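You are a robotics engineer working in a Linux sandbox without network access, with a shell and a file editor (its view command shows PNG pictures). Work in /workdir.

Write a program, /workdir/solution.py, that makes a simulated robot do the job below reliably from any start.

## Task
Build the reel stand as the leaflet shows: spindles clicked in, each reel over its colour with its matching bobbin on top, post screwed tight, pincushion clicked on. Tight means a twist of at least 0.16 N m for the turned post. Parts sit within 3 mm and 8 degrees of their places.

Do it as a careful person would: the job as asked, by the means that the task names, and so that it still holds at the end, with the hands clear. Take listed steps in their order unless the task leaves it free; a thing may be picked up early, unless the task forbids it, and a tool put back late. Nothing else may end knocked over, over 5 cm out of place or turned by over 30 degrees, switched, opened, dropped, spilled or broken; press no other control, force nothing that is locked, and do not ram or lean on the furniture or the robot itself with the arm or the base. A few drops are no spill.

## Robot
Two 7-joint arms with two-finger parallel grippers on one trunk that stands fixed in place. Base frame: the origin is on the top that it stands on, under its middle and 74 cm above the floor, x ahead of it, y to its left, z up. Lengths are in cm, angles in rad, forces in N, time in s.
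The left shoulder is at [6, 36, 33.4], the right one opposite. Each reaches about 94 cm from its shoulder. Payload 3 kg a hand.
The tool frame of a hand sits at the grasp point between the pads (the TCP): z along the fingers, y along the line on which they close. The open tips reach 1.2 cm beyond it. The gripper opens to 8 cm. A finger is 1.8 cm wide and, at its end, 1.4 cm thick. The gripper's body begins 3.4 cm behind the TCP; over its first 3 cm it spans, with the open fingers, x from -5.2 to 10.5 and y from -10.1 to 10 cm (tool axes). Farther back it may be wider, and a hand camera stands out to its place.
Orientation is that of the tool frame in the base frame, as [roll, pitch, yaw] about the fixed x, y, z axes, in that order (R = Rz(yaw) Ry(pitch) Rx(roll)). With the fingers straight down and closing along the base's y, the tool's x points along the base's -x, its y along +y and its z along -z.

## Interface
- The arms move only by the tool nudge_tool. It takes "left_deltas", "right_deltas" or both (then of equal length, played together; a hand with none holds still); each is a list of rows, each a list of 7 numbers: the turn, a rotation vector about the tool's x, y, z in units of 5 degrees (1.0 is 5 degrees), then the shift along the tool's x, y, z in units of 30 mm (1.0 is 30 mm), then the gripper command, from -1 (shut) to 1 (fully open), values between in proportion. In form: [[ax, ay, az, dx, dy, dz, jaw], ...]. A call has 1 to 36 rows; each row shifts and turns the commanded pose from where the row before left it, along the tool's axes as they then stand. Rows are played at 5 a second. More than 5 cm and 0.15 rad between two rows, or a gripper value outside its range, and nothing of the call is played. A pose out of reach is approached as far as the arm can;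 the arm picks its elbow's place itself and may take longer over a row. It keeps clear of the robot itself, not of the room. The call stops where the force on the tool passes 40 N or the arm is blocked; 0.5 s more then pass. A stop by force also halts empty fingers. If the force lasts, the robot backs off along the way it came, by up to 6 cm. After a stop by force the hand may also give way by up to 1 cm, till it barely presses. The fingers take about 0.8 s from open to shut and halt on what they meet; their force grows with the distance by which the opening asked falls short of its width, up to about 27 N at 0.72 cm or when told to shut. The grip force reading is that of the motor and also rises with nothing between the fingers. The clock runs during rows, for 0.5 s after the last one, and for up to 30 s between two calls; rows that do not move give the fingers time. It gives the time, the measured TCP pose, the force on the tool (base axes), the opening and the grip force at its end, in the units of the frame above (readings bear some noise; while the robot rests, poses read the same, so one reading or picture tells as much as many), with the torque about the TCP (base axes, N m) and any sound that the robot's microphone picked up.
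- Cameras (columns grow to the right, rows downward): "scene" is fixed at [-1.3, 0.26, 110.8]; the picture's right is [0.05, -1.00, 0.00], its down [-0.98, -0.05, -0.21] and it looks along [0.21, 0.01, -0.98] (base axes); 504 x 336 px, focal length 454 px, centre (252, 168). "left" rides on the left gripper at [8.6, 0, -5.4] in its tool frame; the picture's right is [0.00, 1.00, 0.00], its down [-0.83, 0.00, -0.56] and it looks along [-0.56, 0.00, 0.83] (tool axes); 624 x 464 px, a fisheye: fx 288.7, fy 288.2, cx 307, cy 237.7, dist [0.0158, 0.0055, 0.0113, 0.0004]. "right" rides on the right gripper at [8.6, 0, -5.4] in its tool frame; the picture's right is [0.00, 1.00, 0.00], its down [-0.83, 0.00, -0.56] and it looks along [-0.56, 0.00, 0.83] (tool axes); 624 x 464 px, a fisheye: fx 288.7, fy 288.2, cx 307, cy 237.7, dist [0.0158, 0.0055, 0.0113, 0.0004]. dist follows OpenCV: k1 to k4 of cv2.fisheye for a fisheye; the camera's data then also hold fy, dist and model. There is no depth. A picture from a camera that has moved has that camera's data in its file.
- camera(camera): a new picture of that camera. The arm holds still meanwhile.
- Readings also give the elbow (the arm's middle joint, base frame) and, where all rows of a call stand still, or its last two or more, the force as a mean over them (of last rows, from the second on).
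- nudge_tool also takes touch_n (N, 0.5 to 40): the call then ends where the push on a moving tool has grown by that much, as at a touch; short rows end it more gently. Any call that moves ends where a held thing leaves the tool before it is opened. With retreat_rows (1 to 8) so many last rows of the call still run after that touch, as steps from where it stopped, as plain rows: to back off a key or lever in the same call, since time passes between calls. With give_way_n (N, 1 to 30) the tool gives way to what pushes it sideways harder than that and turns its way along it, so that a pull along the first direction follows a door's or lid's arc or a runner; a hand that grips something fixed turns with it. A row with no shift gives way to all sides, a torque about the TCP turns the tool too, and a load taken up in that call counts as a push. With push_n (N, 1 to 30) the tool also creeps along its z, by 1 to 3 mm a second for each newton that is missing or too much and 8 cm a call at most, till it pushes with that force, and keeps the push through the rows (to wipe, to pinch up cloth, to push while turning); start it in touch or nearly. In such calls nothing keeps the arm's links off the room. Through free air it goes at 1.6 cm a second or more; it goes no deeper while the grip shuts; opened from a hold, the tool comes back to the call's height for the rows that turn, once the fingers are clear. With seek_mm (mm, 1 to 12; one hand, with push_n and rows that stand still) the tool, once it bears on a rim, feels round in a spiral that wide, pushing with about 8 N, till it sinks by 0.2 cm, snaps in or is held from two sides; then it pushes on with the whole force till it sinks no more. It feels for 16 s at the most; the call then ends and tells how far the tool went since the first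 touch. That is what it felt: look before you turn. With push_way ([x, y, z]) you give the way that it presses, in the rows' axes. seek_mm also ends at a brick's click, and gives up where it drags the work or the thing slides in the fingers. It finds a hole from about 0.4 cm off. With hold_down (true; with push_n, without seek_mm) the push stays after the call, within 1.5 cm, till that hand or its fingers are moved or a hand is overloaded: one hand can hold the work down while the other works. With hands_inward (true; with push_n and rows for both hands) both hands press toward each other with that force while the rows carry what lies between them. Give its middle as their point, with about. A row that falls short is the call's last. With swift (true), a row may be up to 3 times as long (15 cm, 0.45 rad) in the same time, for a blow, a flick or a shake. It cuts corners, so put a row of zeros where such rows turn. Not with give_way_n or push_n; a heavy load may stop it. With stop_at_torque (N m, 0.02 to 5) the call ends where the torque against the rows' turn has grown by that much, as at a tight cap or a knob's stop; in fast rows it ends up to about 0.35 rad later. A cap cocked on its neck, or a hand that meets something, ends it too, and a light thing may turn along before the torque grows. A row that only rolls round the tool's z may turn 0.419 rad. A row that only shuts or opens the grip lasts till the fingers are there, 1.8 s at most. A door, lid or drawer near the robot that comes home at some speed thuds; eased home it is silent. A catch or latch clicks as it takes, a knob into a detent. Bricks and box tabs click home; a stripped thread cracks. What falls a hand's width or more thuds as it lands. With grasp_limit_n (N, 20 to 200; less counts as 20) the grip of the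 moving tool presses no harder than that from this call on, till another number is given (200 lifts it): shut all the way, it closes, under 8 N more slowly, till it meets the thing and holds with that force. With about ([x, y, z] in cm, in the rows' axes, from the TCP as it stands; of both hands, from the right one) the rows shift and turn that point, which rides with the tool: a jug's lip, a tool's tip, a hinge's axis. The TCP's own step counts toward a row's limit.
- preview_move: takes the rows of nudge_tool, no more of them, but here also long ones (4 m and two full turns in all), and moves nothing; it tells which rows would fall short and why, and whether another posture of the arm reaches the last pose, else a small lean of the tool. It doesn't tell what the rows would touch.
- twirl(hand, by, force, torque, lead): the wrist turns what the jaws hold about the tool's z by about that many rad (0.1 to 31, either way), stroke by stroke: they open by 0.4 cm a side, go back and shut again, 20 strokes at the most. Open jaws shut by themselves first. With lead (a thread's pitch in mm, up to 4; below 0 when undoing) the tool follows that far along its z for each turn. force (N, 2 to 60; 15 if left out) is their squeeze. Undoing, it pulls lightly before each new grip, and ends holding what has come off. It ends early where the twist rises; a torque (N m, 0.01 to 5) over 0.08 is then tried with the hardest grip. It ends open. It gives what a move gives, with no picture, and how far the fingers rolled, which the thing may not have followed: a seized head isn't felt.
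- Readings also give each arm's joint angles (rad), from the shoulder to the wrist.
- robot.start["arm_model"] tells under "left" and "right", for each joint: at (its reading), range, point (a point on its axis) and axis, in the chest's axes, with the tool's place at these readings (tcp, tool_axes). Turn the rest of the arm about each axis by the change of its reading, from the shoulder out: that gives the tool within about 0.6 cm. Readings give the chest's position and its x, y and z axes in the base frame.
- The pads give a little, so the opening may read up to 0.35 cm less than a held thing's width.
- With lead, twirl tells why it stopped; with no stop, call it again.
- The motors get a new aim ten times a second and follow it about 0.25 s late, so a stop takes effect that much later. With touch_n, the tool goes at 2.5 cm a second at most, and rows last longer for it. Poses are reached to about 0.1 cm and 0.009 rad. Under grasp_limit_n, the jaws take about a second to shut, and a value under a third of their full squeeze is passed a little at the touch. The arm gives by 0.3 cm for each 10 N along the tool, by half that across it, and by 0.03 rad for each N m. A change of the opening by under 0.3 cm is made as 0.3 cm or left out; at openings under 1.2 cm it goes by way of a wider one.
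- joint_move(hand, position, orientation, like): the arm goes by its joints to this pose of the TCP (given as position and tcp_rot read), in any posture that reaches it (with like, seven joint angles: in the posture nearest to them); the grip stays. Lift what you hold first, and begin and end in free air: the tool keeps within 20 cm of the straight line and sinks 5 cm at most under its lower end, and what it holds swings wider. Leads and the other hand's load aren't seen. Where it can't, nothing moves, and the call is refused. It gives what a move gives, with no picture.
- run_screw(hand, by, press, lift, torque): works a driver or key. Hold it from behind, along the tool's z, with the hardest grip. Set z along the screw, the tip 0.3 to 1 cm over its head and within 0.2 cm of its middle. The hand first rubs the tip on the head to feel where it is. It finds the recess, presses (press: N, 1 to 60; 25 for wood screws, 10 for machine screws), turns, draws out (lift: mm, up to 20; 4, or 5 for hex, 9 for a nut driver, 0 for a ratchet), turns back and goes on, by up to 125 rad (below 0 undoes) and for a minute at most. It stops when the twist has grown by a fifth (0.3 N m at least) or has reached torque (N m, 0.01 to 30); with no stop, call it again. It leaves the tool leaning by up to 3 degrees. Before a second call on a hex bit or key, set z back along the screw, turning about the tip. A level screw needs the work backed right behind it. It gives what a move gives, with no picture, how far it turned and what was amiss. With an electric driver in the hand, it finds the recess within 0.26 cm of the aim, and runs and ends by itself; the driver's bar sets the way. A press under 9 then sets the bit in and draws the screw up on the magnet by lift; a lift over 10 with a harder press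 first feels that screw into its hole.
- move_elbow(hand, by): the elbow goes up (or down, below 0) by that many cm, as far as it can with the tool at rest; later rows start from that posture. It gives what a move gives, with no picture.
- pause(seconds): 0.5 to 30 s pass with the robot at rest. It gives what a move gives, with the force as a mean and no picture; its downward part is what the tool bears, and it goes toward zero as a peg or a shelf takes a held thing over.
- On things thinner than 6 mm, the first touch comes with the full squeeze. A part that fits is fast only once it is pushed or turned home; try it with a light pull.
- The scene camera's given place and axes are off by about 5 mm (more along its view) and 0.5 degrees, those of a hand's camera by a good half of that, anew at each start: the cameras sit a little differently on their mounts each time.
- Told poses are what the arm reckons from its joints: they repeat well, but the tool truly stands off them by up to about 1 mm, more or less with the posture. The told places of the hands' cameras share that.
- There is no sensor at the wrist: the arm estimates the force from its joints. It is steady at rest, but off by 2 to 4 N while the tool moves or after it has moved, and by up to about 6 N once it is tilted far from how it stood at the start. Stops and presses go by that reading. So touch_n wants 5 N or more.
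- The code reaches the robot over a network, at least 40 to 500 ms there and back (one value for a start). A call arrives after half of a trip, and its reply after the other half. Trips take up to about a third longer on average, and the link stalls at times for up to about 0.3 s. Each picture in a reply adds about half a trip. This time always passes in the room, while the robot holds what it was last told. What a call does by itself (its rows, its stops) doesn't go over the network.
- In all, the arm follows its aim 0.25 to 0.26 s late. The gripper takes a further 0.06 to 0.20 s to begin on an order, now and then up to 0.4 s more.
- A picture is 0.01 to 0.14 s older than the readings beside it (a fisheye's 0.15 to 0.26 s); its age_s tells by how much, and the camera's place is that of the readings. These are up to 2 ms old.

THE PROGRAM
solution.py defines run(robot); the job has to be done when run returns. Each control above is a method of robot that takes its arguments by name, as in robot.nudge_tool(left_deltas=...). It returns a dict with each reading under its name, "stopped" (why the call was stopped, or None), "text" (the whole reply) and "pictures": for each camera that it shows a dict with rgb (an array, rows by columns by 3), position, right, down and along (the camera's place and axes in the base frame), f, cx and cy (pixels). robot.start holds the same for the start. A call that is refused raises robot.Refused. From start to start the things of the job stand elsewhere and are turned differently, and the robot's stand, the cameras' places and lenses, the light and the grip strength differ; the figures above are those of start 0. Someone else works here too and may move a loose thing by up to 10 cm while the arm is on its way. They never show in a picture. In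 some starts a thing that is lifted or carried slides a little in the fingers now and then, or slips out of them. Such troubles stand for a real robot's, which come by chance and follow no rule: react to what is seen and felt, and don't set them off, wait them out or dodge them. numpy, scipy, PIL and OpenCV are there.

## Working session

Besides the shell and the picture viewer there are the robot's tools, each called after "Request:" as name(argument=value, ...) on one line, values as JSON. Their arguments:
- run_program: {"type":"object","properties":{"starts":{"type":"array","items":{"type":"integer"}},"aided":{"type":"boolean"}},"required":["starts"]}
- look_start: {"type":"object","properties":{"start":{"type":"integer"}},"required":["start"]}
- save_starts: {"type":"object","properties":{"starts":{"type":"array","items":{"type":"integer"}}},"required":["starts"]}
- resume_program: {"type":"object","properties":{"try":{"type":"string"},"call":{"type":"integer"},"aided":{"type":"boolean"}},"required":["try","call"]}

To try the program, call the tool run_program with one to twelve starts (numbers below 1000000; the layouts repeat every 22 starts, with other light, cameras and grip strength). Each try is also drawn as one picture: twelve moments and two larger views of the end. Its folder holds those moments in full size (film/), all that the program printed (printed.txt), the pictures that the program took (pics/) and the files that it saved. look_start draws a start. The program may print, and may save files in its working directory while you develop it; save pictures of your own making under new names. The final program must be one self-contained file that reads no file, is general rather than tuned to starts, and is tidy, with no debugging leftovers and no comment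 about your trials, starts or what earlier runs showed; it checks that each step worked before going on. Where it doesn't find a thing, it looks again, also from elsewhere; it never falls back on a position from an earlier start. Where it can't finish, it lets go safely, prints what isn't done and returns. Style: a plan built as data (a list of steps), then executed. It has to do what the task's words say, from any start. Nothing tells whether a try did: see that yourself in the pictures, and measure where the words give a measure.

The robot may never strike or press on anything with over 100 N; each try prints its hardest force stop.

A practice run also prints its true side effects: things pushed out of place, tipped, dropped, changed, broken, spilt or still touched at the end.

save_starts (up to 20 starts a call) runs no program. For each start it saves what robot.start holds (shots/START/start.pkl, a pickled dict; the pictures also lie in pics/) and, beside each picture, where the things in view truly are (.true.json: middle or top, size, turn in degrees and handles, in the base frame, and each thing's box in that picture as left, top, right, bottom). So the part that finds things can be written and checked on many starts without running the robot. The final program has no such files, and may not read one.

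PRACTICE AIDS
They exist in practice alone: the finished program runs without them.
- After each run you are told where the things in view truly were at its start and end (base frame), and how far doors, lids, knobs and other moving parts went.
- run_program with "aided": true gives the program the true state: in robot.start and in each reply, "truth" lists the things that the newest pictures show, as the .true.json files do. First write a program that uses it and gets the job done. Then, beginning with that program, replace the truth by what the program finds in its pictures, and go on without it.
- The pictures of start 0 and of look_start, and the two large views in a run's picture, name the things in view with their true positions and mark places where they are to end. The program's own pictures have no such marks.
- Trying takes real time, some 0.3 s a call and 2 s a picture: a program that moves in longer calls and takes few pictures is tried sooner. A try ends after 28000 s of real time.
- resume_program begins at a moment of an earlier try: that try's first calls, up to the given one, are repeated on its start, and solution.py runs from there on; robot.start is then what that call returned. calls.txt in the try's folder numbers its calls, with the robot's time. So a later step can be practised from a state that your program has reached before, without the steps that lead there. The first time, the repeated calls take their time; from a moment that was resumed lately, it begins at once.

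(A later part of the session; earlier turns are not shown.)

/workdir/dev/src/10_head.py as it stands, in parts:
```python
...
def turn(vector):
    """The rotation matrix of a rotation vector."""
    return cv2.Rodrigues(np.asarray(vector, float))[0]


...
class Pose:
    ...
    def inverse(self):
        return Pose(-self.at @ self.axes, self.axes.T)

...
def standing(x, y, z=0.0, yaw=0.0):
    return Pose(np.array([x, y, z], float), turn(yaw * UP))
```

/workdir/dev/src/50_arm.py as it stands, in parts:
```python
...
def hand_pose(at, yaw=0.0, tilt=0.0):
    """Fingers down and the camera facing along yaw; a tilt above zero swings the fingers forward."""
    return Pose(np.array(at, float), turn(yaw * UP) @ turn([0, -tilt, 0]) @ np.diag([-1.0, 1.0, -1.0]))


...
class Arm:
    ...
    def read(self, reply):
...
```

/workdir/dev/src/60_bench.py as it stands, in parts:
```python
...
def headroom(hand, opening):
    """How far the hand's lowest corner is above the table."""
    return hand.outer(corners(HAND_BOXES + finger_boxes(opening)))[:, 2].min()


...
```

```bash
cd /workdir && cat dev/src/70_job.py; cat dev/trace.py dev/build.sh dev/exp.sh dev/resume.py dev/off.py
```

```text
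# ---------------------------------------------------------------- the job

@dataclass(frozen=True, eq=False)
class Step:
    """What is done with one part: where its foot ends on the base, and how far above that it meets its mate."""
    label: str
    action: str
    shape: Lathe
    colour: str
    seat: np.ndarray
    entry: float = 0.0


UPPER_ROW, LOWER_ROW = ("green", "yellow", "red"), ("pink", "purple", "blue")
REEL_SEAT, SPINDLE_TIP, THREAD = COLLAR_TOP - TENON, SPINDLE.height - TENON, 0.35
PLAN = [
    *(Step(f"spindle clicked into the {colour} socket", "click", SPINDLE, "", SOCKETS[colour] - TENON * UP, TENON)
      for colour in LOWER_ROW + UPPER_ROW),
    *(Step(f"{colour} {shape.name} on its spindle", "rest", shape, colour, SOCKETS[colour] + rise * UP, SPINDLE_TIP - rise)
      for row in (UPPER_ROW, LOWER_ROW) for shape, rise in ((REEL, REEL_SEAT), (BOBBIN, REEL_SEAT + REEL.height))
      for colour in row),
    Step("post set on the stud", "rest", POST, "", STUD + THREAD * UP, 1.05),
    Step("post screwed tight", "screw", POST, "", np.array(STUD)),
    Step("pincushion clicked onto the post", "click", CUSHION, "red", STUD + SHOULDER * UP, 1.0),
]
TRIES = 8

# Ways to take a standing part, plainest first: the hand's lean, and how far the part stands ahead of
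# and beside the TCP. The leaning ones reach parts that stand close to an arm's foot.
TAKES = [(0, 0, 0), (0.3, 0, 0), (0.45, 0.3, 0), (0.55, 0.6, 0), (-0.4, 0, 0), (-0.7, 0, 0),
         (0.55, 0.6, 2.2), (0.55, 0.6, -2.2)]
# Where a part is tried, along the tool's x and y, when it keeps landing on the rim of its mate.
PROBES = [(0, 0), (0, 0), (0.15, 0), (-0.15, 0), (0, 0.13), (0, -0.13), (0.3, 0), (-0.3, 0)]


class Builder:
    def __init__(self, robot):
        self.bench = Bench(robot)

    def options(self, arm, pose, hold, opening, cloud):
        """Hand poses that have the part at that pose, with any turn about its axis; roomy and easy ones first."""
        found = []
        for spin in np.arange(0, 2 * np.pi, np.pi / 24):
            hand = pose * Pose(np.zeros(3), turn(spin * UP)) * hold.inverse()
            strain = arm.strain(hand)
            if strain < 1.05 and headroom(hand, opening) > 0.1:
                room = min(clearance(hand.moved(lift * UP), opening, cloud) for lift in (0, 2))
                if room > 0.3:
                    found.append((min(room, 1.2) - 0.6 * strain - 0.05 * abs(arm.twist(hand)), hand))
        return [hand for _, hand in sorted(found, key=lambda option: -option[0])]

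    def hover_over(self, part):
        """Brings an open hand over the part; gives the arm and its pose for the grip, in the part's frame."""
        bench, shape = self.bench, part.shape
        for lean, ahead, beside in TAKES:
            height = max(shape.grip - (0.7 if lean and shape is REEL else 0), 1.35 + 0.6 * abs(lean))
            hold = hand_pose([-ahead, -beside, height], 0, lean).inverse()
            opening = min(shape.width + 1.7 + 2 * abs(beside), 8.0)
            for arm in sorted(bench.arms, key=lambda arm: arm.sign * part.pose.at[1]):
                for hand in self.options(arm, part.pose, hold, opening, bench.cloud(part))[:5]:
                    arm.asked, take = opening, part.pose.inverse() * hand
                    if bench.approach(arm, at_height(hand, part.top + 2.6), hand, part.on or part,
                                      [at_height(hand, SKYLINE + height + 0.3)]):
                        note('take', part.name, arm.side, (lean, ahead, beside), round(yaw_of(hand), 2), 'room', round(clearance(hand, opening, bench.cloud(part)), 2), 'strain', round(arm.strain(hand), 2))
                        return arm, take
        raise Trouble(f"no hand can get at the {part.name}")

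    def pick_up(self, part):
        bench = self.bench
        arm, take = self.hover_over(part)
        view = arm.look()
        bench.check(part.on or part, view)
        bench.refresh(view, part)
        hand = part.pose * take
        if clearance(hand, arm.asked, bench.cloud(part)) < 0.15:
            raise Trouble(f"there is no room for the fingers at the {part.name}")
        arm.travel(at_height(hand, arm.pose.at[2] - 0.6), step=1.0)
        if not arm.move(hand, step=0.6, touch_n=8):
            raise Trouble(f"the hand met something on its way to the {part.name}")
        arm.grip(part)
        arm.travel(arm.pose.moved(2.5 * UP), step=0.8)
        return arm

    def carry(self, arm, pose, above, aim=None):
        """Brings the held part to that height above the pose; tells whether there was a way."""
        bench, opening = self.bench, arm.load.shape.width + 1.1
        mates = [part for part in bench.parts if np.linalg.norm((part.pose.at - pose.at)[:2]) < 1]
        return any(bench.approach(arm, hand.moved(above * UP), hand, aim)
                   for hand in self.options(arm, pose, arm.hold, opening, bench.cloud(arm.load, *mates))[:6])

    def check_hold(self, arm, view, least=0.25):
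        """Finds how the part sits between the fingers, and notes it if it has slid by `least` or more."""
        part, frame = arm.load, arm.pose

        def refine(thing):
            return fit([view], [thing], [], (0.3, 0.2, 0.3, 0.01, 0.05, 1e-4), frame=frame)

        seen = replace(part)
        quality = refine(seen)
        note('held', arm.hold.at, (frame.inverse() * seen.pose).at - arm.hold.at, (frame.inverse() * seen.pose).axis, round(quality, 2))
        if quality < 0.75:
            shifts = np.array([(x, 0, z) for x in np.arange(-1.2, 1.3, 0.1) for z in np.arange(-1.5, 1.6, 0.1)])
            swung = [frame * Pose(np.zeros(3), turn([0, pitch, 0])) * arm.hold for pitch in np.arange(-0.5, 0.51, 0.04)]
            guesses = [(pose.axes, pose.at + shifts @ frame.axes.T) for pose in swung]
            pose, _ = best_fit([view], part, guesses, [], refine, 8)
            seen = max(seen, replace(part, pose=pose), key=refine)
            quality = refine(seen)
            note('SLID', (frame.inverse() * seen.pose).at - arm.hold.at, (frame.inverse() * seen.pose).axis, round(quality, 2))
        slide = np.linalg.norm(seen.pose.outer(part.shape.cloud) - part.pose.outer(part.shape.cloud), axis=1).max()
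        if quality > SURE and slide > least:
            part.pose, arm.hold = seen.pose, frame.inverse() * seen.pose

    def seating(self, arm, foot):
        """The hand's pose nearest to its present one at which the held part stands upright with its foot there."""
        part = arm.load.pose
        return Pose(foot, turn(np.cross(part.axis, UP)) @ part.axes) * arm.hold.inverse()

    def insert(self, arm, carrier, seat, entry, short):
        """Slips the held part into or over its mate on the base or the rack, till it is `short` above its seat."""
        if not self.carry(arm, carrier.pose * Pose(seat), entry + 1.5, carrier):
            raise Trouble("the hand has no way to that place")
        for count, probe in enumerate(PROBES):
            view = arm.look()
            self.bench.check(carrier, view)
            self.check_hold(arm, view, 0.0 if count else 0.25)
            seated = self.seating(arm, carrier.pose.outer(seat) + arm.pose.axes[:, :2] @ probe * [1, 1, 0])
            arm.heard = ""
            if (arm.move(seated.moved((entry + 0.9) * UP), seated.moved((entry + 0.3) * UP), step=0.5, touch_n=8)
                    and arm.move(seated.moved((entry - 0.5) * UP), step=0.15, touch_n=7)):
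                arm.move(seated.moved(short * UP), step=0.4, touch_n=7)
            note('engaged at', (arm.pose.at - seated.at).round(2), probe)
            if (arm.pose.at - seated.at)[2] < short + 0.4:
                return
            arm.travel(at_height(arm.pose, seated.at[2] + entry + 1.3), step=0.6)
        raise Trouble(f"the {arm.load.name} did not slip into place")

    def let_go(self, arm):
        part, arm.load = arm.load, None
        arm.jaws(min(arm.opening + 1.2, 8.0))
        arm.travel(at_height(arm.pose, max(part.top + 3.0, arm.pose.at[2] + 3.0)), step=1.2)

    def set_down(self, arm):
        """Stands the held part on a free spot of the table."""
        part = arm.load
        spot = next((spot for spot in self.bench.free_spots(part) if self.carry(arm, Pose(spot), 1.8)), None)
        if spot is None:
            raise Trouble(f"there is no free spot for the {part.name}")
        self.check_hold(arm, arm.look())
        hand = self.seating(arm, spot)
        if arm.move(hand.moved(0.6 * UP), step=0.5, touch_n=8):
            arm.move(hand, step=0.15, touch_n=6)
        self.let_go(arm)
        part.pose = Pose(spot)

    def fetch(self, step):
        """Gives an arm that holds the step's part with the fingers straight down."""
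        bench = self.bench
        spare = [part for part in bench.parts
                 if part.shape is step.shape and part.colour == step.colour and part.on is not bench.base]
        part = min(spare, key=lambda part: bool(part.on))
        for thing in (bench.base, part.on or part):
            if not thing.known:
                bench.search(thing, [])
        for _ in range(3):
            arm = next((arm for arm in bench.arms if arm.load), None) or self.pick_up(part)
            if arm.hold.axis[2] < -0.98 or part.shape is SPINDLE:
                return arm
            self.set_down(arm)
        raise Trouble(f"the {part.name} can't be taken upright")

    def verify(self, arm, part, step):
        """Makes sure from a picture, or from one of two more, that the part sits at the step's place."""
        bench = self.bench
        part.pose, part.on = bench.base.pose * Pose(step.seat), bench.base
        for swing in (0, 0.7, -0.7):
            if swing and not bench.go(arm, hand_pose(part.middle, yaw_of(arm.pose) + swing).moved(12 * UP)):
                continue
            view = arm.look()
            bench.confirm(bench.base, view)
            seen = replace(part)
            quality = fit([view], [seen], bench.things(part), (0.1, 0.1, 3, 1e-4, 1e-4, 1e-4))
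            note('DONE', step.label, (seen.pose.at - part.pose.at).round(2), round(quality, 2))
            if quality > 0.45 and np.linalg.norm(seen.pose.at - part.pose.at) < 0.3:
                return True
        return False

    def leave(self, arm, step):
        """Lets go of the part at its place and checks that it stays there."""
        part = arm.load
        self.let_go(arm)
        if not self.verify(arm, part, step):
            part.on, part.known = None, False
            raise Trouble(f"the {part.name} is not at its place")

    def rest(self, step):
        arm = self.fetch(step)
        self.insert(arm, self.bench.base, step.seat, step.entry, 0.1)
        self.leave(arm, step)

    def click(self, step):
        """Presses the part home, a little harder each time, till it is heard to snap in."""
        arm = self.fetch(step)
        self.insert(arm, self.bench.base, step.seat, step.entry, 0.4)
        for _ in range(24):
            if "snap" in arm.heard:
                return self.leave(arm, step)
            if arm.force[2] < 36:
                arm.move(arm.pose.moved(-0.12 * UP))
        raise Trouble(f"the {arm.load.name} did not click")

    def strokes(self, post, opening):
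        """For each arm, the widest turn about the post that keeps clear of the rest; the wider comes first."""
        cloud, found = self.bench.cloud(post), []
        at = self.bench.base.pose.outer(STUD + 5.5 * UP)
        for arm in self.bench.arms:
            neutral = arm.bearing(Pose(at)) - arm.sign * np.pi / 4
            hands = [hand_pose(at, neutral + twist) for twist in np.arange(2.7, -2.7, -0.05)]
            runs = [list(run) for free, run in itertools.groupby(
                hands, lambda hand: arm.strain(hand) < 1.0 and clearance(hand, opening, cloud) > 0.6) if free]
            if runs:
                run = max(runs, key=len)
                spare = max(len(run) - 37, 0) // 2
                found.append((len(run), arm, run[spare], run[-1 - spare]))
        return [stroke[1:] for stroke in sorted(found, key=lambda stroke: -stroke[0]) if stroke[0] > 16]

    def screw(self, step):
        """Turns the post stroke by stroke, till it has twice stood against the twist."""
        bench, opening = self.bench, POST.width + 1.2
        post = next(part for part in bench.parts if part.shape is POST)
        if not bench.base.known:
            bench.search(bench.base, [])
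        for arm, first, last in self.strokes(post, opening):
            arm.asked, planned = opening, bench.base.pose
            if bench.approach(arm, at_height(first, post.top + 2.6), first, bench.base, arm.sweep(first, last)):
                break
        else:
            raise Trouble("no hand has room to turn the post")
        bench.check(bench.base, arm.look())
        first, last = (bench.base.pose * planned.inverse() * hand for hand in (first, last))
        note('stroke', arm.side, yaw_of(first), yaw_of(last))
        arm.travel(at_height(first, arm.pose.at[2] - 0.6), first, step=0.6, touch_n=8)
        stops = 0
        for _ in range(int(40 / np.linalg.norm(spin_between(first, last)))):
            arm.jaws(0.0)
            gripped = arm.opening > 0.8 * POST.width
            if gripped:
                arm.move(last, swing=0.055, stop_at_torque=0.3 + 0.04 * stops)
                stops = stops + 1 if "torque" in str(arm.reply["stopped"]) else 0
            arm.jaws(opening)
            if stops == 2 or not gripped:
                break
            arm.travel(first)
        arm.travel(at_height(arm.pose, post.top + 3.0), step=1.2)
        if not self.verify(arm, post, step) or stops < 2:
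            raise Trouble("the post did not get tight")

    def do(self, step):
        for _ in range(TRIES):
            try:
                return getattr(self, step.action)(step)
            except Trouble as trouble:
                print(f"{step.label}: {trouble}")
                note('TROUBLE', step.label, trouble)
        raise Trouble("giving up")


def run(robot):
    builder = Builder(robot)
    try:
        builder.bench.set_up()
        for step in PLAN:
            builder.do(step)
    except Trouble as trouble:
        print(trouble)
        [arm.look() for arm in builder.bench.arms]
        return
    for arm in builder.bench.arms:
        builder.bench.park(arm)
np.set_printoptions(precision=3,suppress=True,linewidth=220)
LOG=[]
def note(*a):
    if not LOG: LOG.append(open('log.txt','w'))
    print(*a,file=LOG[0],flush=True)
def trace(arm, aim, options=None):
    r=arm.reply
    extra=[l for l in r['text'].split('\n') if not l.startswith(('left','right','chest','t:','head pan','stops so'))]
    note(f"   [{r['t']}] {arm.side[0]} {arm.pose.at} err {(arm.pose.at-aim.at).round(2)} f {arm.force} tz {arm.torque[2]} w {arm.opening} {options or ''} {(r['stopped'] or '')[:90]} {' | '.join(e for e in extra if not e.startswith('stopped'))[:200]}")
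#!/bin/sh
# dev build (with traces) -> solution.py
cd /workdir; (cat dev/src/[1-9]*.py; echo; echo; cat dev/trace.py) > solution.py; python3 -c "import ast;ast.parse(open('solution.py').read())"
#!/bin/sh
cd /workdir; cat dev/src/[1-9]*.py dev/trace.py dev/resume.py - > solution.py; python3 -c "import ast;ast.parse(open('solution.py').read())"


def resume(robot, done, mounts, rack=None):
    """dev: state after `done` steps of PLAN"""
    builder = Builder(robot); bench = builder.bench
    for arm, m in zip(bench.arms, mounts): arm.mount = np.array(m)
    for arm in bench.arms: arm.travel(at_height(arm.pose, 38), arm.home)
    views = []
    bench.search(bench.base, views); bench.search(bench.leaflet, views)
    if rack is not None: bench.put(bench.rack, standing(*rack))
    for step in PLAN[:done]:
        part = next(p for p in bench.parts if p.shape is step.shape and p.colour == step.colour and (p.on is not bench.base or step.action == 'screw'))
        part.pose, part.on = bench.base.pose * Pose(step.seat), bench.base
    for part in bench.loose(): bench.search(part, views)
    return builder


def finish(builder, done):
    try:
        for step in PLAN[done:]:
            builder.do(step)
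    except Trouble as trouble:
        print(trouble)
        [arm.look() for arm in builder.bench.arms]
        return
    for arm in builder.bench.arms:
        builder.bench.park(arm)
"""offline helpers: load saved pictures as Views"""
import glob,json,os,sys,time,pickle
import numpy as np, cv2
sys.path.insert(0,'/workdir/dev')
np.set_printoptions(precision=3,suppress=True,linewidth=200)
for _f in sorted(glob.glob("/workdir/dev/src/*.py")): exec(compile(open(_f).read(),_f,'exec'))
from cam import hcat,vcat,ticks
CAM=Pose(np.array([8.6,0,-5.4]),np.array([[0,1,0],[-0.8268,0,-0.5625],[-0.5625,0,0.8268]]).T)
def load(f,opening=8.0):
    d=json.load(open(f[:-4]+'.json')); d['rgb']=cv2.imread(f)[:,:,::-1].copy()
    told=Pose(np.array(d['position']),np.array([d['right'],d['down'],d['along']]).T)
    v=View(d,told*CAM.inverse(),opening); v.file=f; return v
def views(s,side): return [load(f) for f in sorted(glob.glob(f'/workdir/data/s{s}/*{side}.png'))[1:]]
def truth(s):
    T={}
    for c in ['scene','left','right']:
        for t in json.load(open(f'/workdir/shots/{s%22}/pics/000_{c}.true.json'))['things']: T[(t['name'],tuple(t['centre']))]=t
    return list(T.values())
def true_base(s):
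    b=[t for t in truth(s) if t['name']=='stepped base'][0]; return standing(*b['centre'][:2],0,np.radians(b['yaw']))
def draw(v,sets,k=2,crop=None,pad=25):
    im=cv2.resize(np.clip(v.rgb,0,255).astype(np.uint8)[:,:,::-1],None,fx=k,fy=k,interpolation=cv2.INTER_CUBIC); al=[]
    for P,c in sets:
        uv=v.project(P) if np.shape(P)[-1]==3 else P; al.append(uv)
        for p in uv: cv2.circle(im,tuple(np.round((p+.5)*k-.5).astype(int)),0 if k<3 else 1,c,-1 if k>=3 else 2)
    if crop:
        al=np.vstack(al); lo=np.maximum((al.min(0)-pad)*k,0).astype(int); hi=((al.max(0)+pad)*k).astype(int); im=im[lo[1]:hi[1],lo[0]:hi[0]]
    return im[::-1,::-1].copy()
def plane(v,o,u,w,ur,vr,res):
    a=np.arange(ur[0],ur[1],res); b=np.arange(vr[1],vr[0],-res)
    P=np.asarray(o,float)+a[None,:,None]*np.asarray(u,float)+b[:,None,None]*np.asarray(w,float)
    return np.clip(v.sample(v.project(P)),0,255).astype(np.uint8)[:,:,::-1].copy()
STARTS=[4,9,14,6,19,20,15,1]
```

```bash
cd /workdir && grep -v '^   \[' data/r026/s26/log.txt | cut -c1-200 | head -170
```

```text
find base 2 None [33.55  0.03 -0.  ] [33.55  0.03 -0.  ] 0.79
find leaflet 2 None [45.78 -6.65  0.  ] [45.78 -6.65  0.  ] 0.89
mount [ 0.22   0.085 -0.39  -0.004  0.002 -0.002] 0.1710853946979159 5
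find base 2 None [33.87  0.14  0.  ] [0.31 0.11 0.  ] 0.8
find leaflet 2 None [46.43 -5.58 -0.  ] [ 0.65  1.07 -0.  ] 0.91
mount [ 0.125 -0.039  0.141 -0.004  0.    -0.005] 0.18295067495658554 5
find base 4 None [33.87  0.17  0.  ] [0.01 0.03 0.  ] 0.8
find leaflet 4 None [46.4  -6.53  0.  ] [-0.03 -0.96  0.  ] 0.9
find red pincushion 4 None [49.14 21.1  -0.  ] [49.14 21.1  -0.  ] 0.77
find red reel 4 None [33.72 25.58  0.  ] [33.72 25.58  0.  ] 0.75
find yellow reel 4 None [12.31  5.12  0.  ] [12.31  5.12  0.  ] 0.79
find green reel 4 None [29.03 37.39  0.  ] [29.03 37.39  0.  ] 0.76
find blue reel 4 None [30.5  31.47  0.  ] [30.5  31.47  0.  ] 0.74
find purple reel 4 None [20.76 11.11  0.  ] [20.76 11.11  0.  ] 0.76
find pink reel 4 None [16.18 26.17  0.  ] [16.18 26.17  0.  ] 0.77
find red bobbin 4 None [ 16.82 -30.68  -0.  ] [ 16.82 -30.68  -0.  ] 0.88
find yellow bobbin 4 None [ 30.15 -34.83  -0.  ] [ 30.15 -34.83  -0.  ] 0.88
find green bobbin 4 None [ 16.22 -17.07  -0.  ] [ 16.22 -17.07  -0.  ] 0.9
find blue bobbin 4 None [ 28.51 -26.41  -0.  ] [ 28.51 -26.41  -0.  ] 0.86
find purple bobbin 4 None [ 25.77 -17.91  -0.  ] [ 25.77 -17.91  -0.  ] 0.86
find pink bobbin 4 None [ 21.5  -23.44  -0.  ] [ 21.5  -23.44  -0.  ] 0.89
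find rack 4 None [ 38.52 -28.5    0.  ] [ 38.52 -28.5    0.  ] 0.83
find post 4 None [39.56 19.52  0.  ] [39.56 19.52  0.  ] 0.76
refit rack [ 0.01 -0.08 -0.  ] 0.85
take spindle left (0, 0, 0) -2.09 room 1.39 strain 0.87
refit rack [-0.02 -0.03 -0.  ] 0.86
refit base [ 0.02 -0.06 -0.03] 0.94
find purple bobbin 1 11.0 [ 25.77 -17.91  -0.  ] [0. 0. 0.] 0.0
refit base [-0.02  0.02  0.07] 0.96
held [-0.004 -0.031  8.55 ] [0.028 0.065 0.039] [-0.007  0.001 -1.   ] 0.86
engaged at [0.   0.01 0.33] (0, 0)
refit base [ 0.01 -0.    0.02] 0.95
DONE spindle clicked into the pink socket [0.01 0.05 0.06] 0.88
refit rack [0.05 0.02 0.  ] 0.83
find yellow bobbin 1 11.0 [ 30.45 -35.52  -0.  ] [ 0.3 -0.7  0. ] 0.35
take spindle left (0, 0, 0) -2.09 room 1.29 strain 0.71
refit rack [-0.03 -0.    0.  ] 0.85
find yellow bobbin 1 11.0 [ 30.58 -35.57   0.  ] [ 0.43 -0.74  0.  ] 0.35
refit base [ 0.03 -0.   -0.07] 0.93
find post 1 11.0 [50.24 15.92  0.  ] [10.68 -3.6  -0.  ] 0.32
refit base [-0.02 -0.02  0.04] 0.92
held [-0.033 -0.031  8.59 ] [ 0.002  0.06  -0.027] [ 0.     0.005 -1.   ] 0.91
engaged at [0.01 0.   0.48] (0, 0)
refit base [0.02 0.   0.02] 0.92
DONE spindle clicked into the purple socket [-0.    0.01 -0.02] 0.86
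refit rack [ 0.05  0.01 -0.  ] 0.9
take spindle left (0, 0, 0) -2.09 room 1.29 strain 0.55
refit rack [-0.03 -0.01  0.  ] 0.9
find yellow bobbin 1 11.0 [ 30.09 -34.88  -0.  ] [-0.07 -0.05  0.  ] 0.63
refit base [-0.01  0.03 -0.04] 0.91
find red reel 1 11.0 [33.63 24.52  0.  ] [-0.1  -1.06 -0.  ] 0.4
refit base [-0.02 -0.    0.04] 0.93
held [-0.089 -0.031  8.66 ] [-0.032  0.069 -0.028] [ 0.002  0.002 -1.   ] 0.95
engaged at [0.04 0.04 0.4 ] (0, 0)
refit base [0.01 0.02 0.01] 0.92
DONE spindle clicked into the blue socket [-0.   -0.03 -0.06] 0.92
refit rack [ 0.04 -0.03  0.  ] 0.76
take spindle left (0, 0, 0) -1.96 room 2.39 strain 0.82
refit rack [ 0.  0. -0.] 0.74
refit base [ 0.02 -0.03 -0.06] 0.96
refit base [ 0.01 -0.01  0.03] 0.93
held [ 0.061 -0.014  8.58 ] [-0.024  0.076 -0.007] [-0.004  0.001 -1.   ] 0.96
engaged at [0.05 0.01 0.4 ] (0, 0)
refit base [-0.02  0.01 -0.02] 0.94
DONE spindle clicked into the green socket [ 0.    0.   -0.01] 0.91
refit rack [ 0.01  0.   -0.  ] 0.85
take spindle left (0, 0, 0) -1.96 room 2.4 strain 0.65
refit rack [ 0.   -0.02 -0.  ] 0.86
refit base [ 0.02 -0.    0.  ] 0.95
find post 1 11.0 [47.31 16.17  0.  ] [ 7.75 -3.35 -0.  ] 0.29
refit base [-0.04 -0.01  0.02] 0.91
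held [ 0.036 -0.014  8.57 ] [-0.028  0.027 -0.008] [-0.001  0.002 -1.   ] 0.91
engaged at [-0.01 -0.04  0.43] (0, 0)
refit base [ 0.03  0.01 -0.02] 0.91
DONE spindle clicked into the yellow socket [0.   0.02 0.02] 0.9
refit rack [-0.    0.01 -0.  ] 0.85
take spindle left (0, 0, 0) -1.96 room 5.8 strain 0.49
refit rack [-0.01 -0.   -0.  ] 0.81
refit base [-0.04  0.02  0.  ] 0.92
find red reel 1 11.0 [33.72 25.58  0.  ] [0. 0. 0.] 0.0
refit base [ 0.02 -0.02  0.05] 0.91
held [0.004 0.005 8.6  ] [-0.007  0.039  0.019] [-0.005  0.001 -1.   ] 0.84
engaged at [-0.02  0.05  0.41] (0, 0)
refit base [-0.01  0.01 -0.03] 0.89
DONE spindle clicked into the red socket [-0.   -0.03 -0.04] 0.94
find green reel 1 2.0 [29.01 37.42 -0.  ] [-0.02  0.03 -0.  ] 0.79
find red reel 1 11.0 [33.71 25.62 -0.  ] [-0.02  0.04 -0.  ] 0.55
take green reel right (0, 0, 0) 2.09 room 3.42 strain 0.87
find green reel 1 2.0 [29.01 37.42 -0.  ] [0.   0.01 0.  ] 0.84
find red reel 1 11.0 [33.71 25.62 -0.  ] [0. 0. 0.] 0.0
refit base [ 0.02  0.1  -0.05] 0.89
find purple bobbin 1 11.0 [ 25.77 -17.91  -0.  ] [0. 0. 0.] 0.0
refit base [-0.02  0.   -0.03] 0.91
held [ 0.044 -0.007  4.24 ] [-0.017  0.048 -0.02 ] [-0.001  0.003 -1.   ] 0.91
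engaged at [-0.03  0.04  0.03] (0, 0)
refit base [-0.01 -0.01  0.04] 0.84
DONE green reel on its spindle [-0.02  0.06  0.  ] 0.94
find yellow reel 1 2.0 [12.3   5.16 -0.  ] [-0.    0.04 -0.  ] 0.82
take yellow reel right (0, 0, 0) 2.75 room 3.69 strain 0.0
find yellow reel 1 2.0 [12.36  5.14 -0.  ] [ 0.06 -0.02 -0.  ] 0.84
refit base [ 0.    0.02 -0.01] 0.86
find post 1 11.0 [31.02 16.52 -0.  ] [-8.54 -3.01 -0.  ] 0.67
refit base [-0.01 -0.   -0.01] 0.87
held [-0.018 -0.015  4.24 ] [-0.07   0.02   0.015] [-0.     0.005 -1.   ] 0.93
engaged at [ 0.04 -0.03  0.08] (0, 0)
refit base [-0.01 -0.02  0.04] 0.82
DONE yellow reel on its spindle [0.   0.01 0.01] 0.93
find red reel 1 2.0 [33.73 25.67 -0.  ] [ 0.02  0.04 -0.  ] 0.82
find post 1 11.0 [39.52 19.58 -0.  ] [ 8.51  3.06 -0.  ] 0.79
take red reel right (0, 0, 0) 1.96 room 2.42 strain 0.48
find red reel 1 2.0 [33.73 25.6  -0.  ] [ 0.01 -0.06 -0.  ] 0.8
find red pincushion 1 11.0 [47.04 21.64  0.  ] [-2.09  0.54  0.  ] 0.36
find purple reel 1 11.0 [24.47 13.11 -0.  ] [ 3.71  2.   -0.  ] 0.11
refit base [ 0.05  0.01 -0.08] 0.86
find post 1 11.0 [39.28 14.63 -0.  ] [-0.24 -4.95  0.  ] 0.42
refit base [-0.02  0.02  0.06] 0.86
held [0.012 0.015 4.26 ] [-0.041 -0.009 -0.007] [ 0.002  0.001 -1.   ] 0.94
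engaged at [-0.09 -0.03  0.05] (0, 0)
refit base [-0.02 -0.02  0.01] 0.79
DONE red reel on its spindle [-0.04  0.03 -0.04] 0.94
find green bobbin 1 2.0 [ 16.23 -17.13  -0.  ] [ 0.01 -0.07  0.  ] 0.89
take green bobbin left (0, 0, 0) -2.23 room 3.16 strain 0.61
find green bobbin 1 2.0 [ 16.18 -17.18   0.  ] [-0.06 -0.04  0.  ] 0.89
find red bobbin 1 11.0 [ 16.82 -30.68  -0.  ] [0. 0. 0.] 0.0
refit base [ 0.03 -0.06 -0.01] 0.86
find purple bobbin 1 11.0 [ 25.8  -17.94  -0.  ] [ 0.03 -0.03  0.  ] 0.68
refit base [0.04 0.07 0.01] 0.77
held [-0.016 -0.008  1.35 ] [-0.109  0.053  0.066] [ 0.006  0.005 -1.   ] 0.97
engaged at [-0.01 -0.09  0.13] (0, 0)
refit base [0.11 0.17 0.36] 0.51
DONE green bobbin on its spindle [ 0.03 -0.02  0.08] 0.46
find yellow bobbin 1 2.0 [ 30.13 -34.89  -0.  ] [ 0.05 -0.01 -0.  ] 0.86
take yellow bobbin left (0, 0, 0) -1.96 room 1.48 strain 0.79
find yellow bobbin 1 2.0 [ 30.18 -34.89   0.  ] [ 0.04 -0.    0.  ] 0.88
find purple bobbin 1 11.0 [ 25.8  -17.94  -0.  ] [0. 0. 0.] 0.0
refit base [0.09 0.36 0.5 ] 0.61
find post 1 11.0 [47.88 15.94  0.  ] [ 8.36 -3.64  0.  ] 0.26
TROUBLE yellow bobbin on its spindle something has come into the hand's way
refit base [0.03 0.22 0.35] 0.33
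find base 1 12.0 [33.88  0.11  0.  ] [-0.16 -0.49 -0.48] 0.75
TROUBLE yellow bobbin on its spindle the base is not where it was
refit base [ 0.04 -0.03 -0.04] 0.27
find base 1 12.0 [33.86  0.12  0.  ] [-0.02  0.01 -0.  ] 0.75
TROUBLE yellow bobbin on its spindle the base is not where it was
TROUBLE yellow bobbin on its spindle the hand has no way to that place
TROUBLE yellow bobbin on its spindle the hand has no way to that place
TROUBLE yellow bobbin on its spindle the hand has no way to that place
TROUBLE yellow bobbin on its spindle the hand has no way to that place
TROUBLE yellow bobbin on its spindle the hand has no way to that place
```

```bash
cd /workdir && grep -v '^   \[' data/r026/s43/log.txt | cut -c1-200 | tail -40; ls data/r026/s26 | head; ls data/r026/s26/pics 2>/dev/null | tail
```

```text
refit base [ 0.02  0.02 -0.01] 0.92
held [-0.131 -0.015  4.159] [-0.007  0.062 -0.006] [ 0.005  0.004 -1.   ] 0.9
engaged at [ 0.05 -0.11  0.03] (0, 0)
refit base [-0.   -0.02  0.02] 0.84
DONE green reel on its spindle [ 0.01 -0.07 -0.03] 0.97
find yellow reel 1 2.0 [14.13 13.83 -0.  ] [-0.01 -0.11  0.  ] 0.8
take yellow reel right (0, 0, 0) 1.96 room 1.39 strain 0.36
find yellow reel 1 2.0 [14.11 13.82 -0.  ] [-0.02 -0.01  0.  ] 0.82
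refit base [-0.03  0.    0.  ] 0.83
find pink reel 1 11.0 [19.77 20.78 -0.  ] [0. 0. 0.] 0.0
refit base [0.02 0.   0.  ] 0.83
held [0.021 0.007 4.21 ] [ 0.022  0.062 -0.013] [ 0.004  0.001 -1.   ] 0.9
engaged at [0.01 0.01 0.1 ] (0, 0)
refit base [ 0.01 -0.02 -0.02] 0.76
DONE yellow reel on its spindle [-0.06  0.    0.02] 0.92
find red reel 1 2.0 [35.37 22.38 -0.  ] [-0.   -0.07 -0.  ] 0.79
take red reel right (0, 0, 0) 1.44 room 1.51 strain 0.39
find red reel 1 2.0 [35.37 22.37  0.  ] [ 0.   -0.01  0.  ] 0.7
find blue reel 1 11.0 [26.92 32.32 -0.  ] [ 1.15 -2.4   0.  ] 0.36
find post 1 11.0 [36.85 11.23 -0.  ] [-0.19  0.2   0.  ] 0.37
refit base [-0.03  0.01  0.01] 0.81
refit base [ 0.01 -0.   -0.02] 0.81
held [-0.03   0.002  4.24 ] [-0.052  0.073  0.003] [ 0.003  0.001 -1.   ] 0.91
engaged at [-0.02 -0.05  0.11] (0, 0)
refit base [-0.08  0.04 -0.06] 0.8
DONE red reel on its spindle [ 0.   -0.1   0.03] 0.94
find green bobbin 1 2.0 [ 12.94 -20.78  -0.  ] [0.07 0.06 0.  ] 0.89
find pink bobbin 1 11.0 [13.4  -7.46 -0.  ] [0. 0. 0.] 0.0
take green bobbin left (0.3, 0, 0) -2.09 room 0.7 strain 0.37
find green bobbin 1 2.0 [ 12.98 -20.76  -0.  ] [ 0.05  0.02 -0.  ] 0.83
find blue bobbin 1 11.0 [ 15.17 -26.23  -0.  ] [0.08 0.07 0.  ] 0.78
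find pink bobbin 1 11.0 [13.4  -7.46 -0.  ] [0. 0. 0.] 0.0
TROUBLE green bobbin on its spindle there is no free spot for the green bobbin
TROUBLE green bobbin on its spindle there is no free spot for the green bobbin
TROUBLE green bobbin on its spindle there is no free spot for the green bobbin
TROUBLE green bobbin on its spindle there is no free spot for the green bobbin
TROUBLE green bobbin on its spindle there is no free spot for the green bobbin
TROUBLE green bobbin on its spindle there is no free spot for the green bobbin
TROUBLE green bobbin on its spindle there is no free spot for the green bobbin
TROUBLE green bobbin on its spindle there is no free spot for the green bobbin
calls.txt
log.txt
pics
413_left.json
413_left.png
417_left.json
417_left.png
421_left.json
421_left.png
423_left.json
423_left.png
425_right.json
425_right.png
```

```bash
cd /workdir && grep -n -B6 -A12 'left the tool' data/r026/s28/log.txt | cut -c1-260; ls data/r026/s28/pics | grep png | tr '\n' ' '; ls runs/026_start28 runs/026_start28/film
```

```text
79-take spindle left (0, 0, 0) -2.14 room 1.33 strain 0.4
80-refit rack [0.   0.03 0.  ] 0.85
81-   [135.5] l [ 32.21 -24.2   12.18] err [-0.   -0.04 -0.04] f [-1.   0.1  1.1] tz 0.04 w 2.29   
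82-   [137.3] l [ 32.25 -24.11   9.15] err [ 0.04  0.05 -0.05] f [-1.1  0.1 -0.5] tz 0.03 w 2.29 {'touch_n': 8}  
83-   [138.6] l [ 32.24 -24.11   9.16] err [-0.01  0.    0.01] f [-1.   0.2 -0.4] tz 0.03 w 0.59   
84-   [140.0] l [ 32.27 -24.1   11.62] err [ 0.03  0.01 -0.04] f [ 0.1  0.1 -0.6] tz -0.14 w 0.59   
85:   [141.5] l [ 31.94 -23.58  22.96] err [ 14.23 -25.47  -0.1 ] f [-0.1 -0.3 -0.2] tz 0.02 w 0.0  stopped in row 4 (left hand): the held thing left the tool; the commanded pose is now the  
86-TROUBLE spindle clicked into the purple socket the spindle is not in the fingers
87-   [146.1] l [25.87 26.97 25.97] err [-0.13 -0.03 -0.03] f [-0.6  0.2 -0.1] tz 0.13 w 0.0   
88-   [149.4] l [26.04  8.01 26.03] err [0.04 0.01 0.03] f [-0.2  0.2 -0.8] tz -0.02 w 0.0   
89-   [154.4] l [39.89 52.08 41.91] err [-0.11  0.08 -0.09] f [-0.7  0.5 -0.7] tz -0.02 w 0.0   
90-   [157.4] r [ 25.88 -27.04  25.96] err [-0.12 -0.04 -0.04] f [ 0.7 -1.5  1. ] tz -0.03 w 8.0   
91-   [160.7] r [25.93 -7.89 26.02] err [-0.07  0.11  0.02] f [-0.5 -1.8  0.1] tz -0.14 w 8.0   
92-find spindle 4 None [ 40.37 -45.92  -0.  ] [  8.46 -22.3  -14.4 ] 0.59
93-   [170.0] r [ 40.53 -45.88  15.7 ] err [0.16 0.04 0.  ] f [ 1.  -2.5  2.1] tz 0.02 w 2.29   
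94-find spindle 1 2.0 [ 39.02 -47.86   0.  ] [-1.34 -1.94  0.  ] 0.46
95-find spindle 1 12.0 [ 44.76 -46.81  -0.  ] [ 4.39 -0.89 -0.  ] 0.53
96-TROUBLE spindle clicked into the purple socket the spindle is not where it was
97-   [172.9] r [ 44.84 -46.88  15.59] err [ 0.08 -0.07 -0.11] f [ 0.1 -0.9  0.1] tz -0.01 w 2.29   
000_left.png 000_right.png 000_scene.png 007_left.png 012_left.png 017_left.png 021_left.png 026_left.png 031_left.png 035_left.png 043_right.png 048_right.png 053_right.png 058_right.png 062_right.png 067_right.png 071_right.png 081_left.png 084_left.png 094_left.png 098_left.png 115_left.png 119_left.png 123_left.png 134_left.png 139_left.png 146_right.png 150_right.png 155_right.png 159_right.png 164_right.png 167_right.png 171_right.png 176_right.png 180_right.png 184_right.png 186_left.png 188_right.png runs/026_start28:
calls.txt
film
film.png
log.txt
pics
printed.txt
solution.py

runs/026_start28/film:
00_0s.png
01_18s.png
02_29s.png
03_46s.png
04_57s.png
05_81s.png
06_92s.png
07_111s.png
08_125s.png
09_149s.png
10_166s.png
11_194s.png
```

```bash
cd /workdir && cat dev/sheet.py; python3 dev/sheet.py tmp/a.png 2 1.2 data/r026/s28/pics/{134_left,139_left,146_right,150_right}.png; tail -30 runs/026_start28/calls.txt | cut -c1-160 | head -5; sed -n 118,135p runs/026_start28/calls.txt | cut -c1-200
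```

```text
import sys,cv2,numpy as np
# sheet.py out cols scale files...
out,cols,sc=sys.argv[1],int(sys.argv[2]),float(sys.argv[3])
ims=[]
for f in sys.argv[4:]:
    im=cv2.imread(f)
    if 'scene' not in f and 'film' not in f: im=im[::-1,::-1]
    im=cv2.resize(im,(int(624*sc),int(464*sc)),interpolation=cv2.INTER_CUBIC if sc>1 else cv2.INTER_AREA)
    cv2.putText(im,f.split('/')[-1][:-4],(3,14),0,0.5,(0,255,255),1)
    ims.append(im)
while len(ims)%cols: ims.append(ims[0]*0)
cv2.imwrite(out,np.vstack([np.hstack(ims[i:i+cols]) for i in range(0,len(ims),cols)]))
132 172.9 s nudge_tool
133 174.1 s pause
134 174.2 s camera
135 174.5 s preview_move
136 175.5 s nudge_tool
118 154.4 s nudge_tool
119 154.6 s preview_move
120 157.4 s nudge_tool
121 158.5 s pause
122 158.6 s camera
123 158.8 s preview_move
124 160.7 s nudge_tool
125 161.8 s pause
126 162.0 s camera
127 166.3 s preview_move
128 170.0 s nudge_tool
129 171.1 s pause
130 171.2 s camera
131 171.7 s preview_move
132 172.9 s nudge_tool
133 174.1 s pause
134 174.2 s camera
135 174.5 s preview_move
```

View /workdir/tmp/a.png

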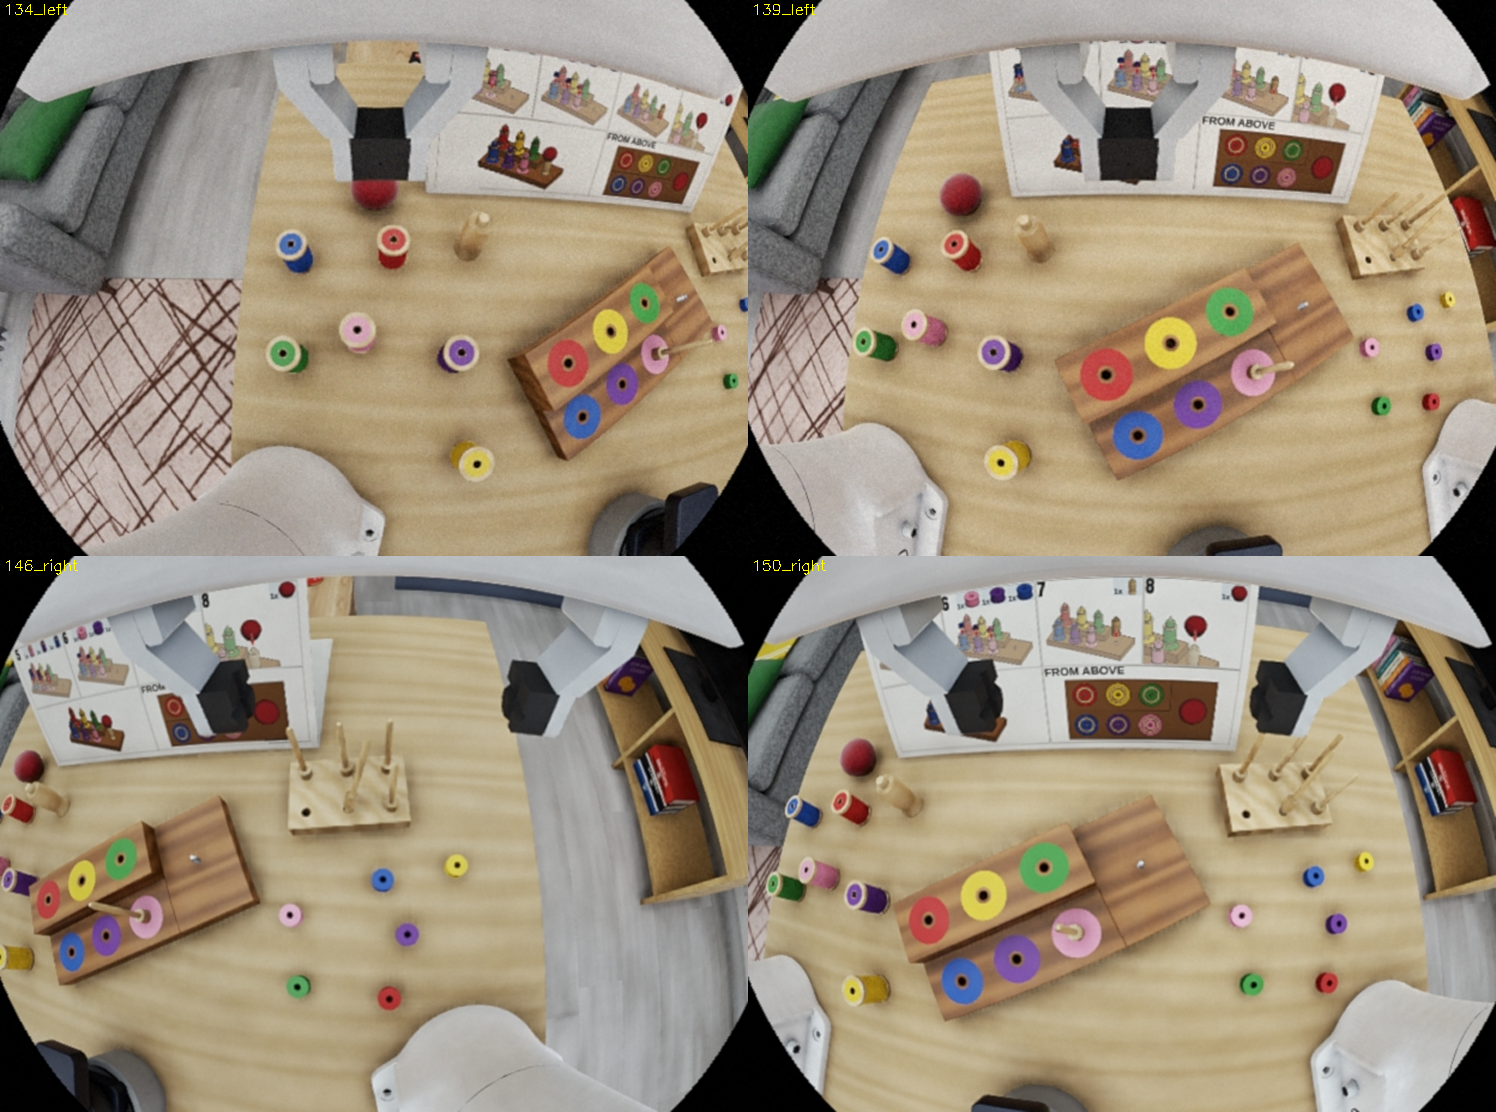

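View /workdir/runs/026_start28/film.png

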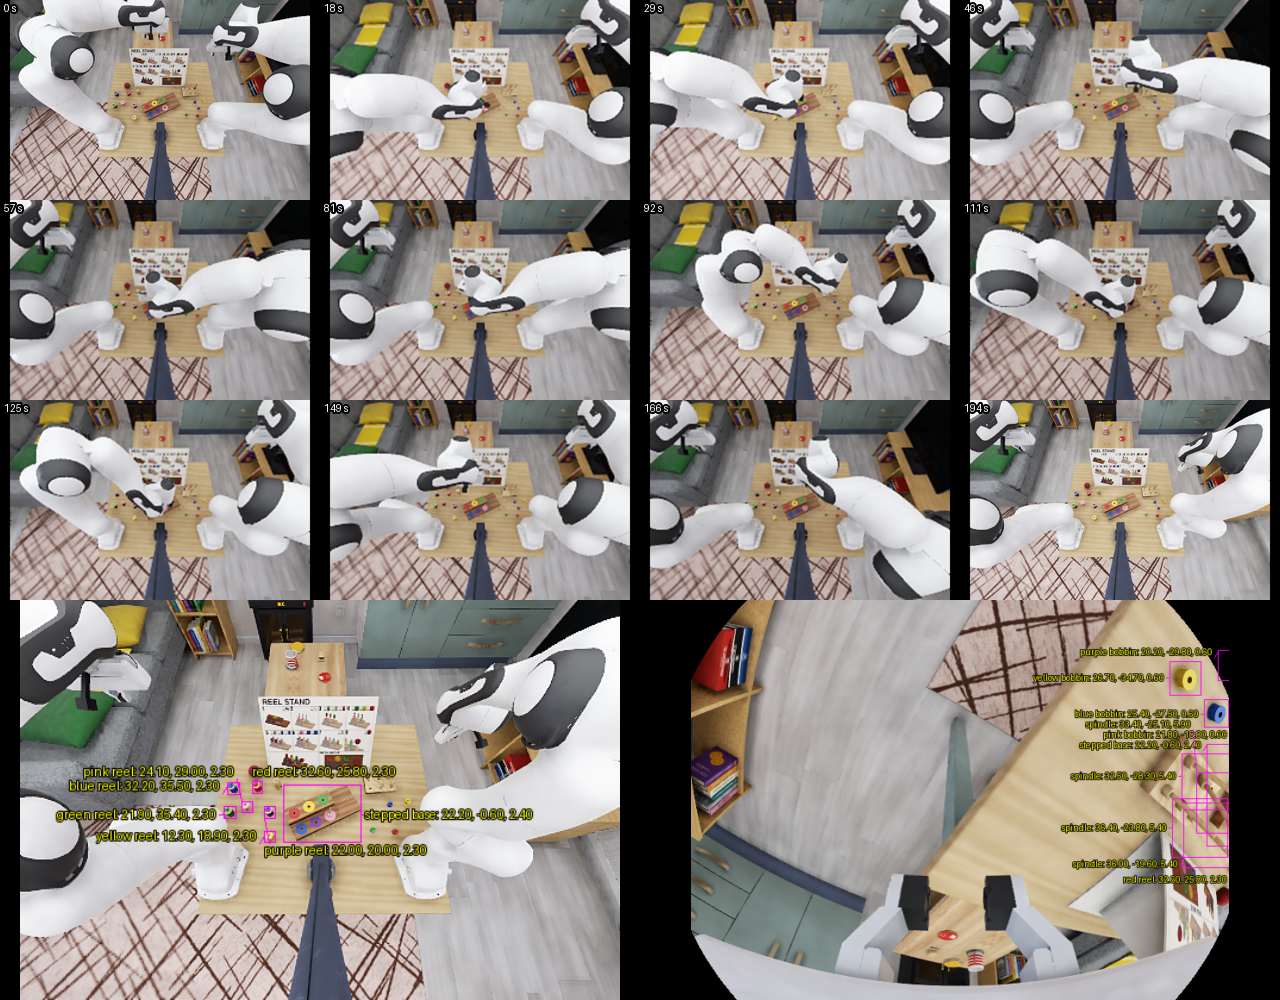

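```bash
cd /workdir && cat > tmp/t1.py <<'EOF'
exec(open('/workdir/dev/off.py').read())
p=standing(30,2,0,-1.3)
for i in range(40):
    new=Pose(np.zeros(3),turn([0,0,1e-3]))*p
    p=(new*p.inverse())*p
    if i%5==4: print(i,np.abs(p.axes@p.axes.T-np.eye(3)).max())
for lean in (0,0.3,0.45,0.55,-0.4,-0.7):
    print(lean, headroom(hand_pose([0,0,max(1.4,1.35+0.6*abs(lean))],0,lean),3.2))
EOF
python3 tmp/t1.py; grep -A8 'take green bobbin' data/r026/s43/log.txt | cut -c1-170
```

```text
4 5.819083984540254e-15
9 1.4174578355994474e-12
14 3.449858940794261e-10
19 8.395672579873166e-08
24 2.0429952277028337e-05
29 0.004976523779042901
34 2.017480199205646
39 2.0847083683137243e+157
0 0.19999999999999996
0.3 0.1028520167210003
0.45 0.12624621977111916
0.55 0.14079436916721155
-0.4 0.11477938200332005
-0.7 0.2401825723828075
take green bobbin left (0.3, 0, 0) -2.09 room 0.7 strain 0.37
find green bobbin 1 2.0 [ 12.98 -20.76  -0.  ] [ 0.05  0.02 -0.  ] 0.83
find blue bobbin 1 11.0 [ 15.17 -26.23  -0.  ] [0.08 0.07 0.  ] 0.78
find pink bobbin 1 11.0 [13.4  -7.46 -0.  ] [0. 0. 0.] 0.0
   [493.9] l [ 13.01 -20.76   3.21] err [0.03 0.   0.  ] f [-0.1  0.7  0.7] tz 0.13 w 3.77   
   [495.2] l [ 12.92 -20.81   1.56] err [-0.06 -0.05  0.03] f [-0.4  2.2 -0.7] tz 0.25 w 3.77 {'touch_n': 8}  
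   [496.5] l [ 12.9  -20.81   1.54] err [-0.02  0.   -0.02] f [-0.4  2.9 -0.8] tz 0.28 w 2.01   
   [498.0] l [ 12.91 -20.76   4.09] err [0.01 0.05 0.05] f [ 0.9  1.7 -2.6] tz 0.06 w 2.01   
TROUBLE green bobbin on its spindle there is no free spot for the green bobbin
```

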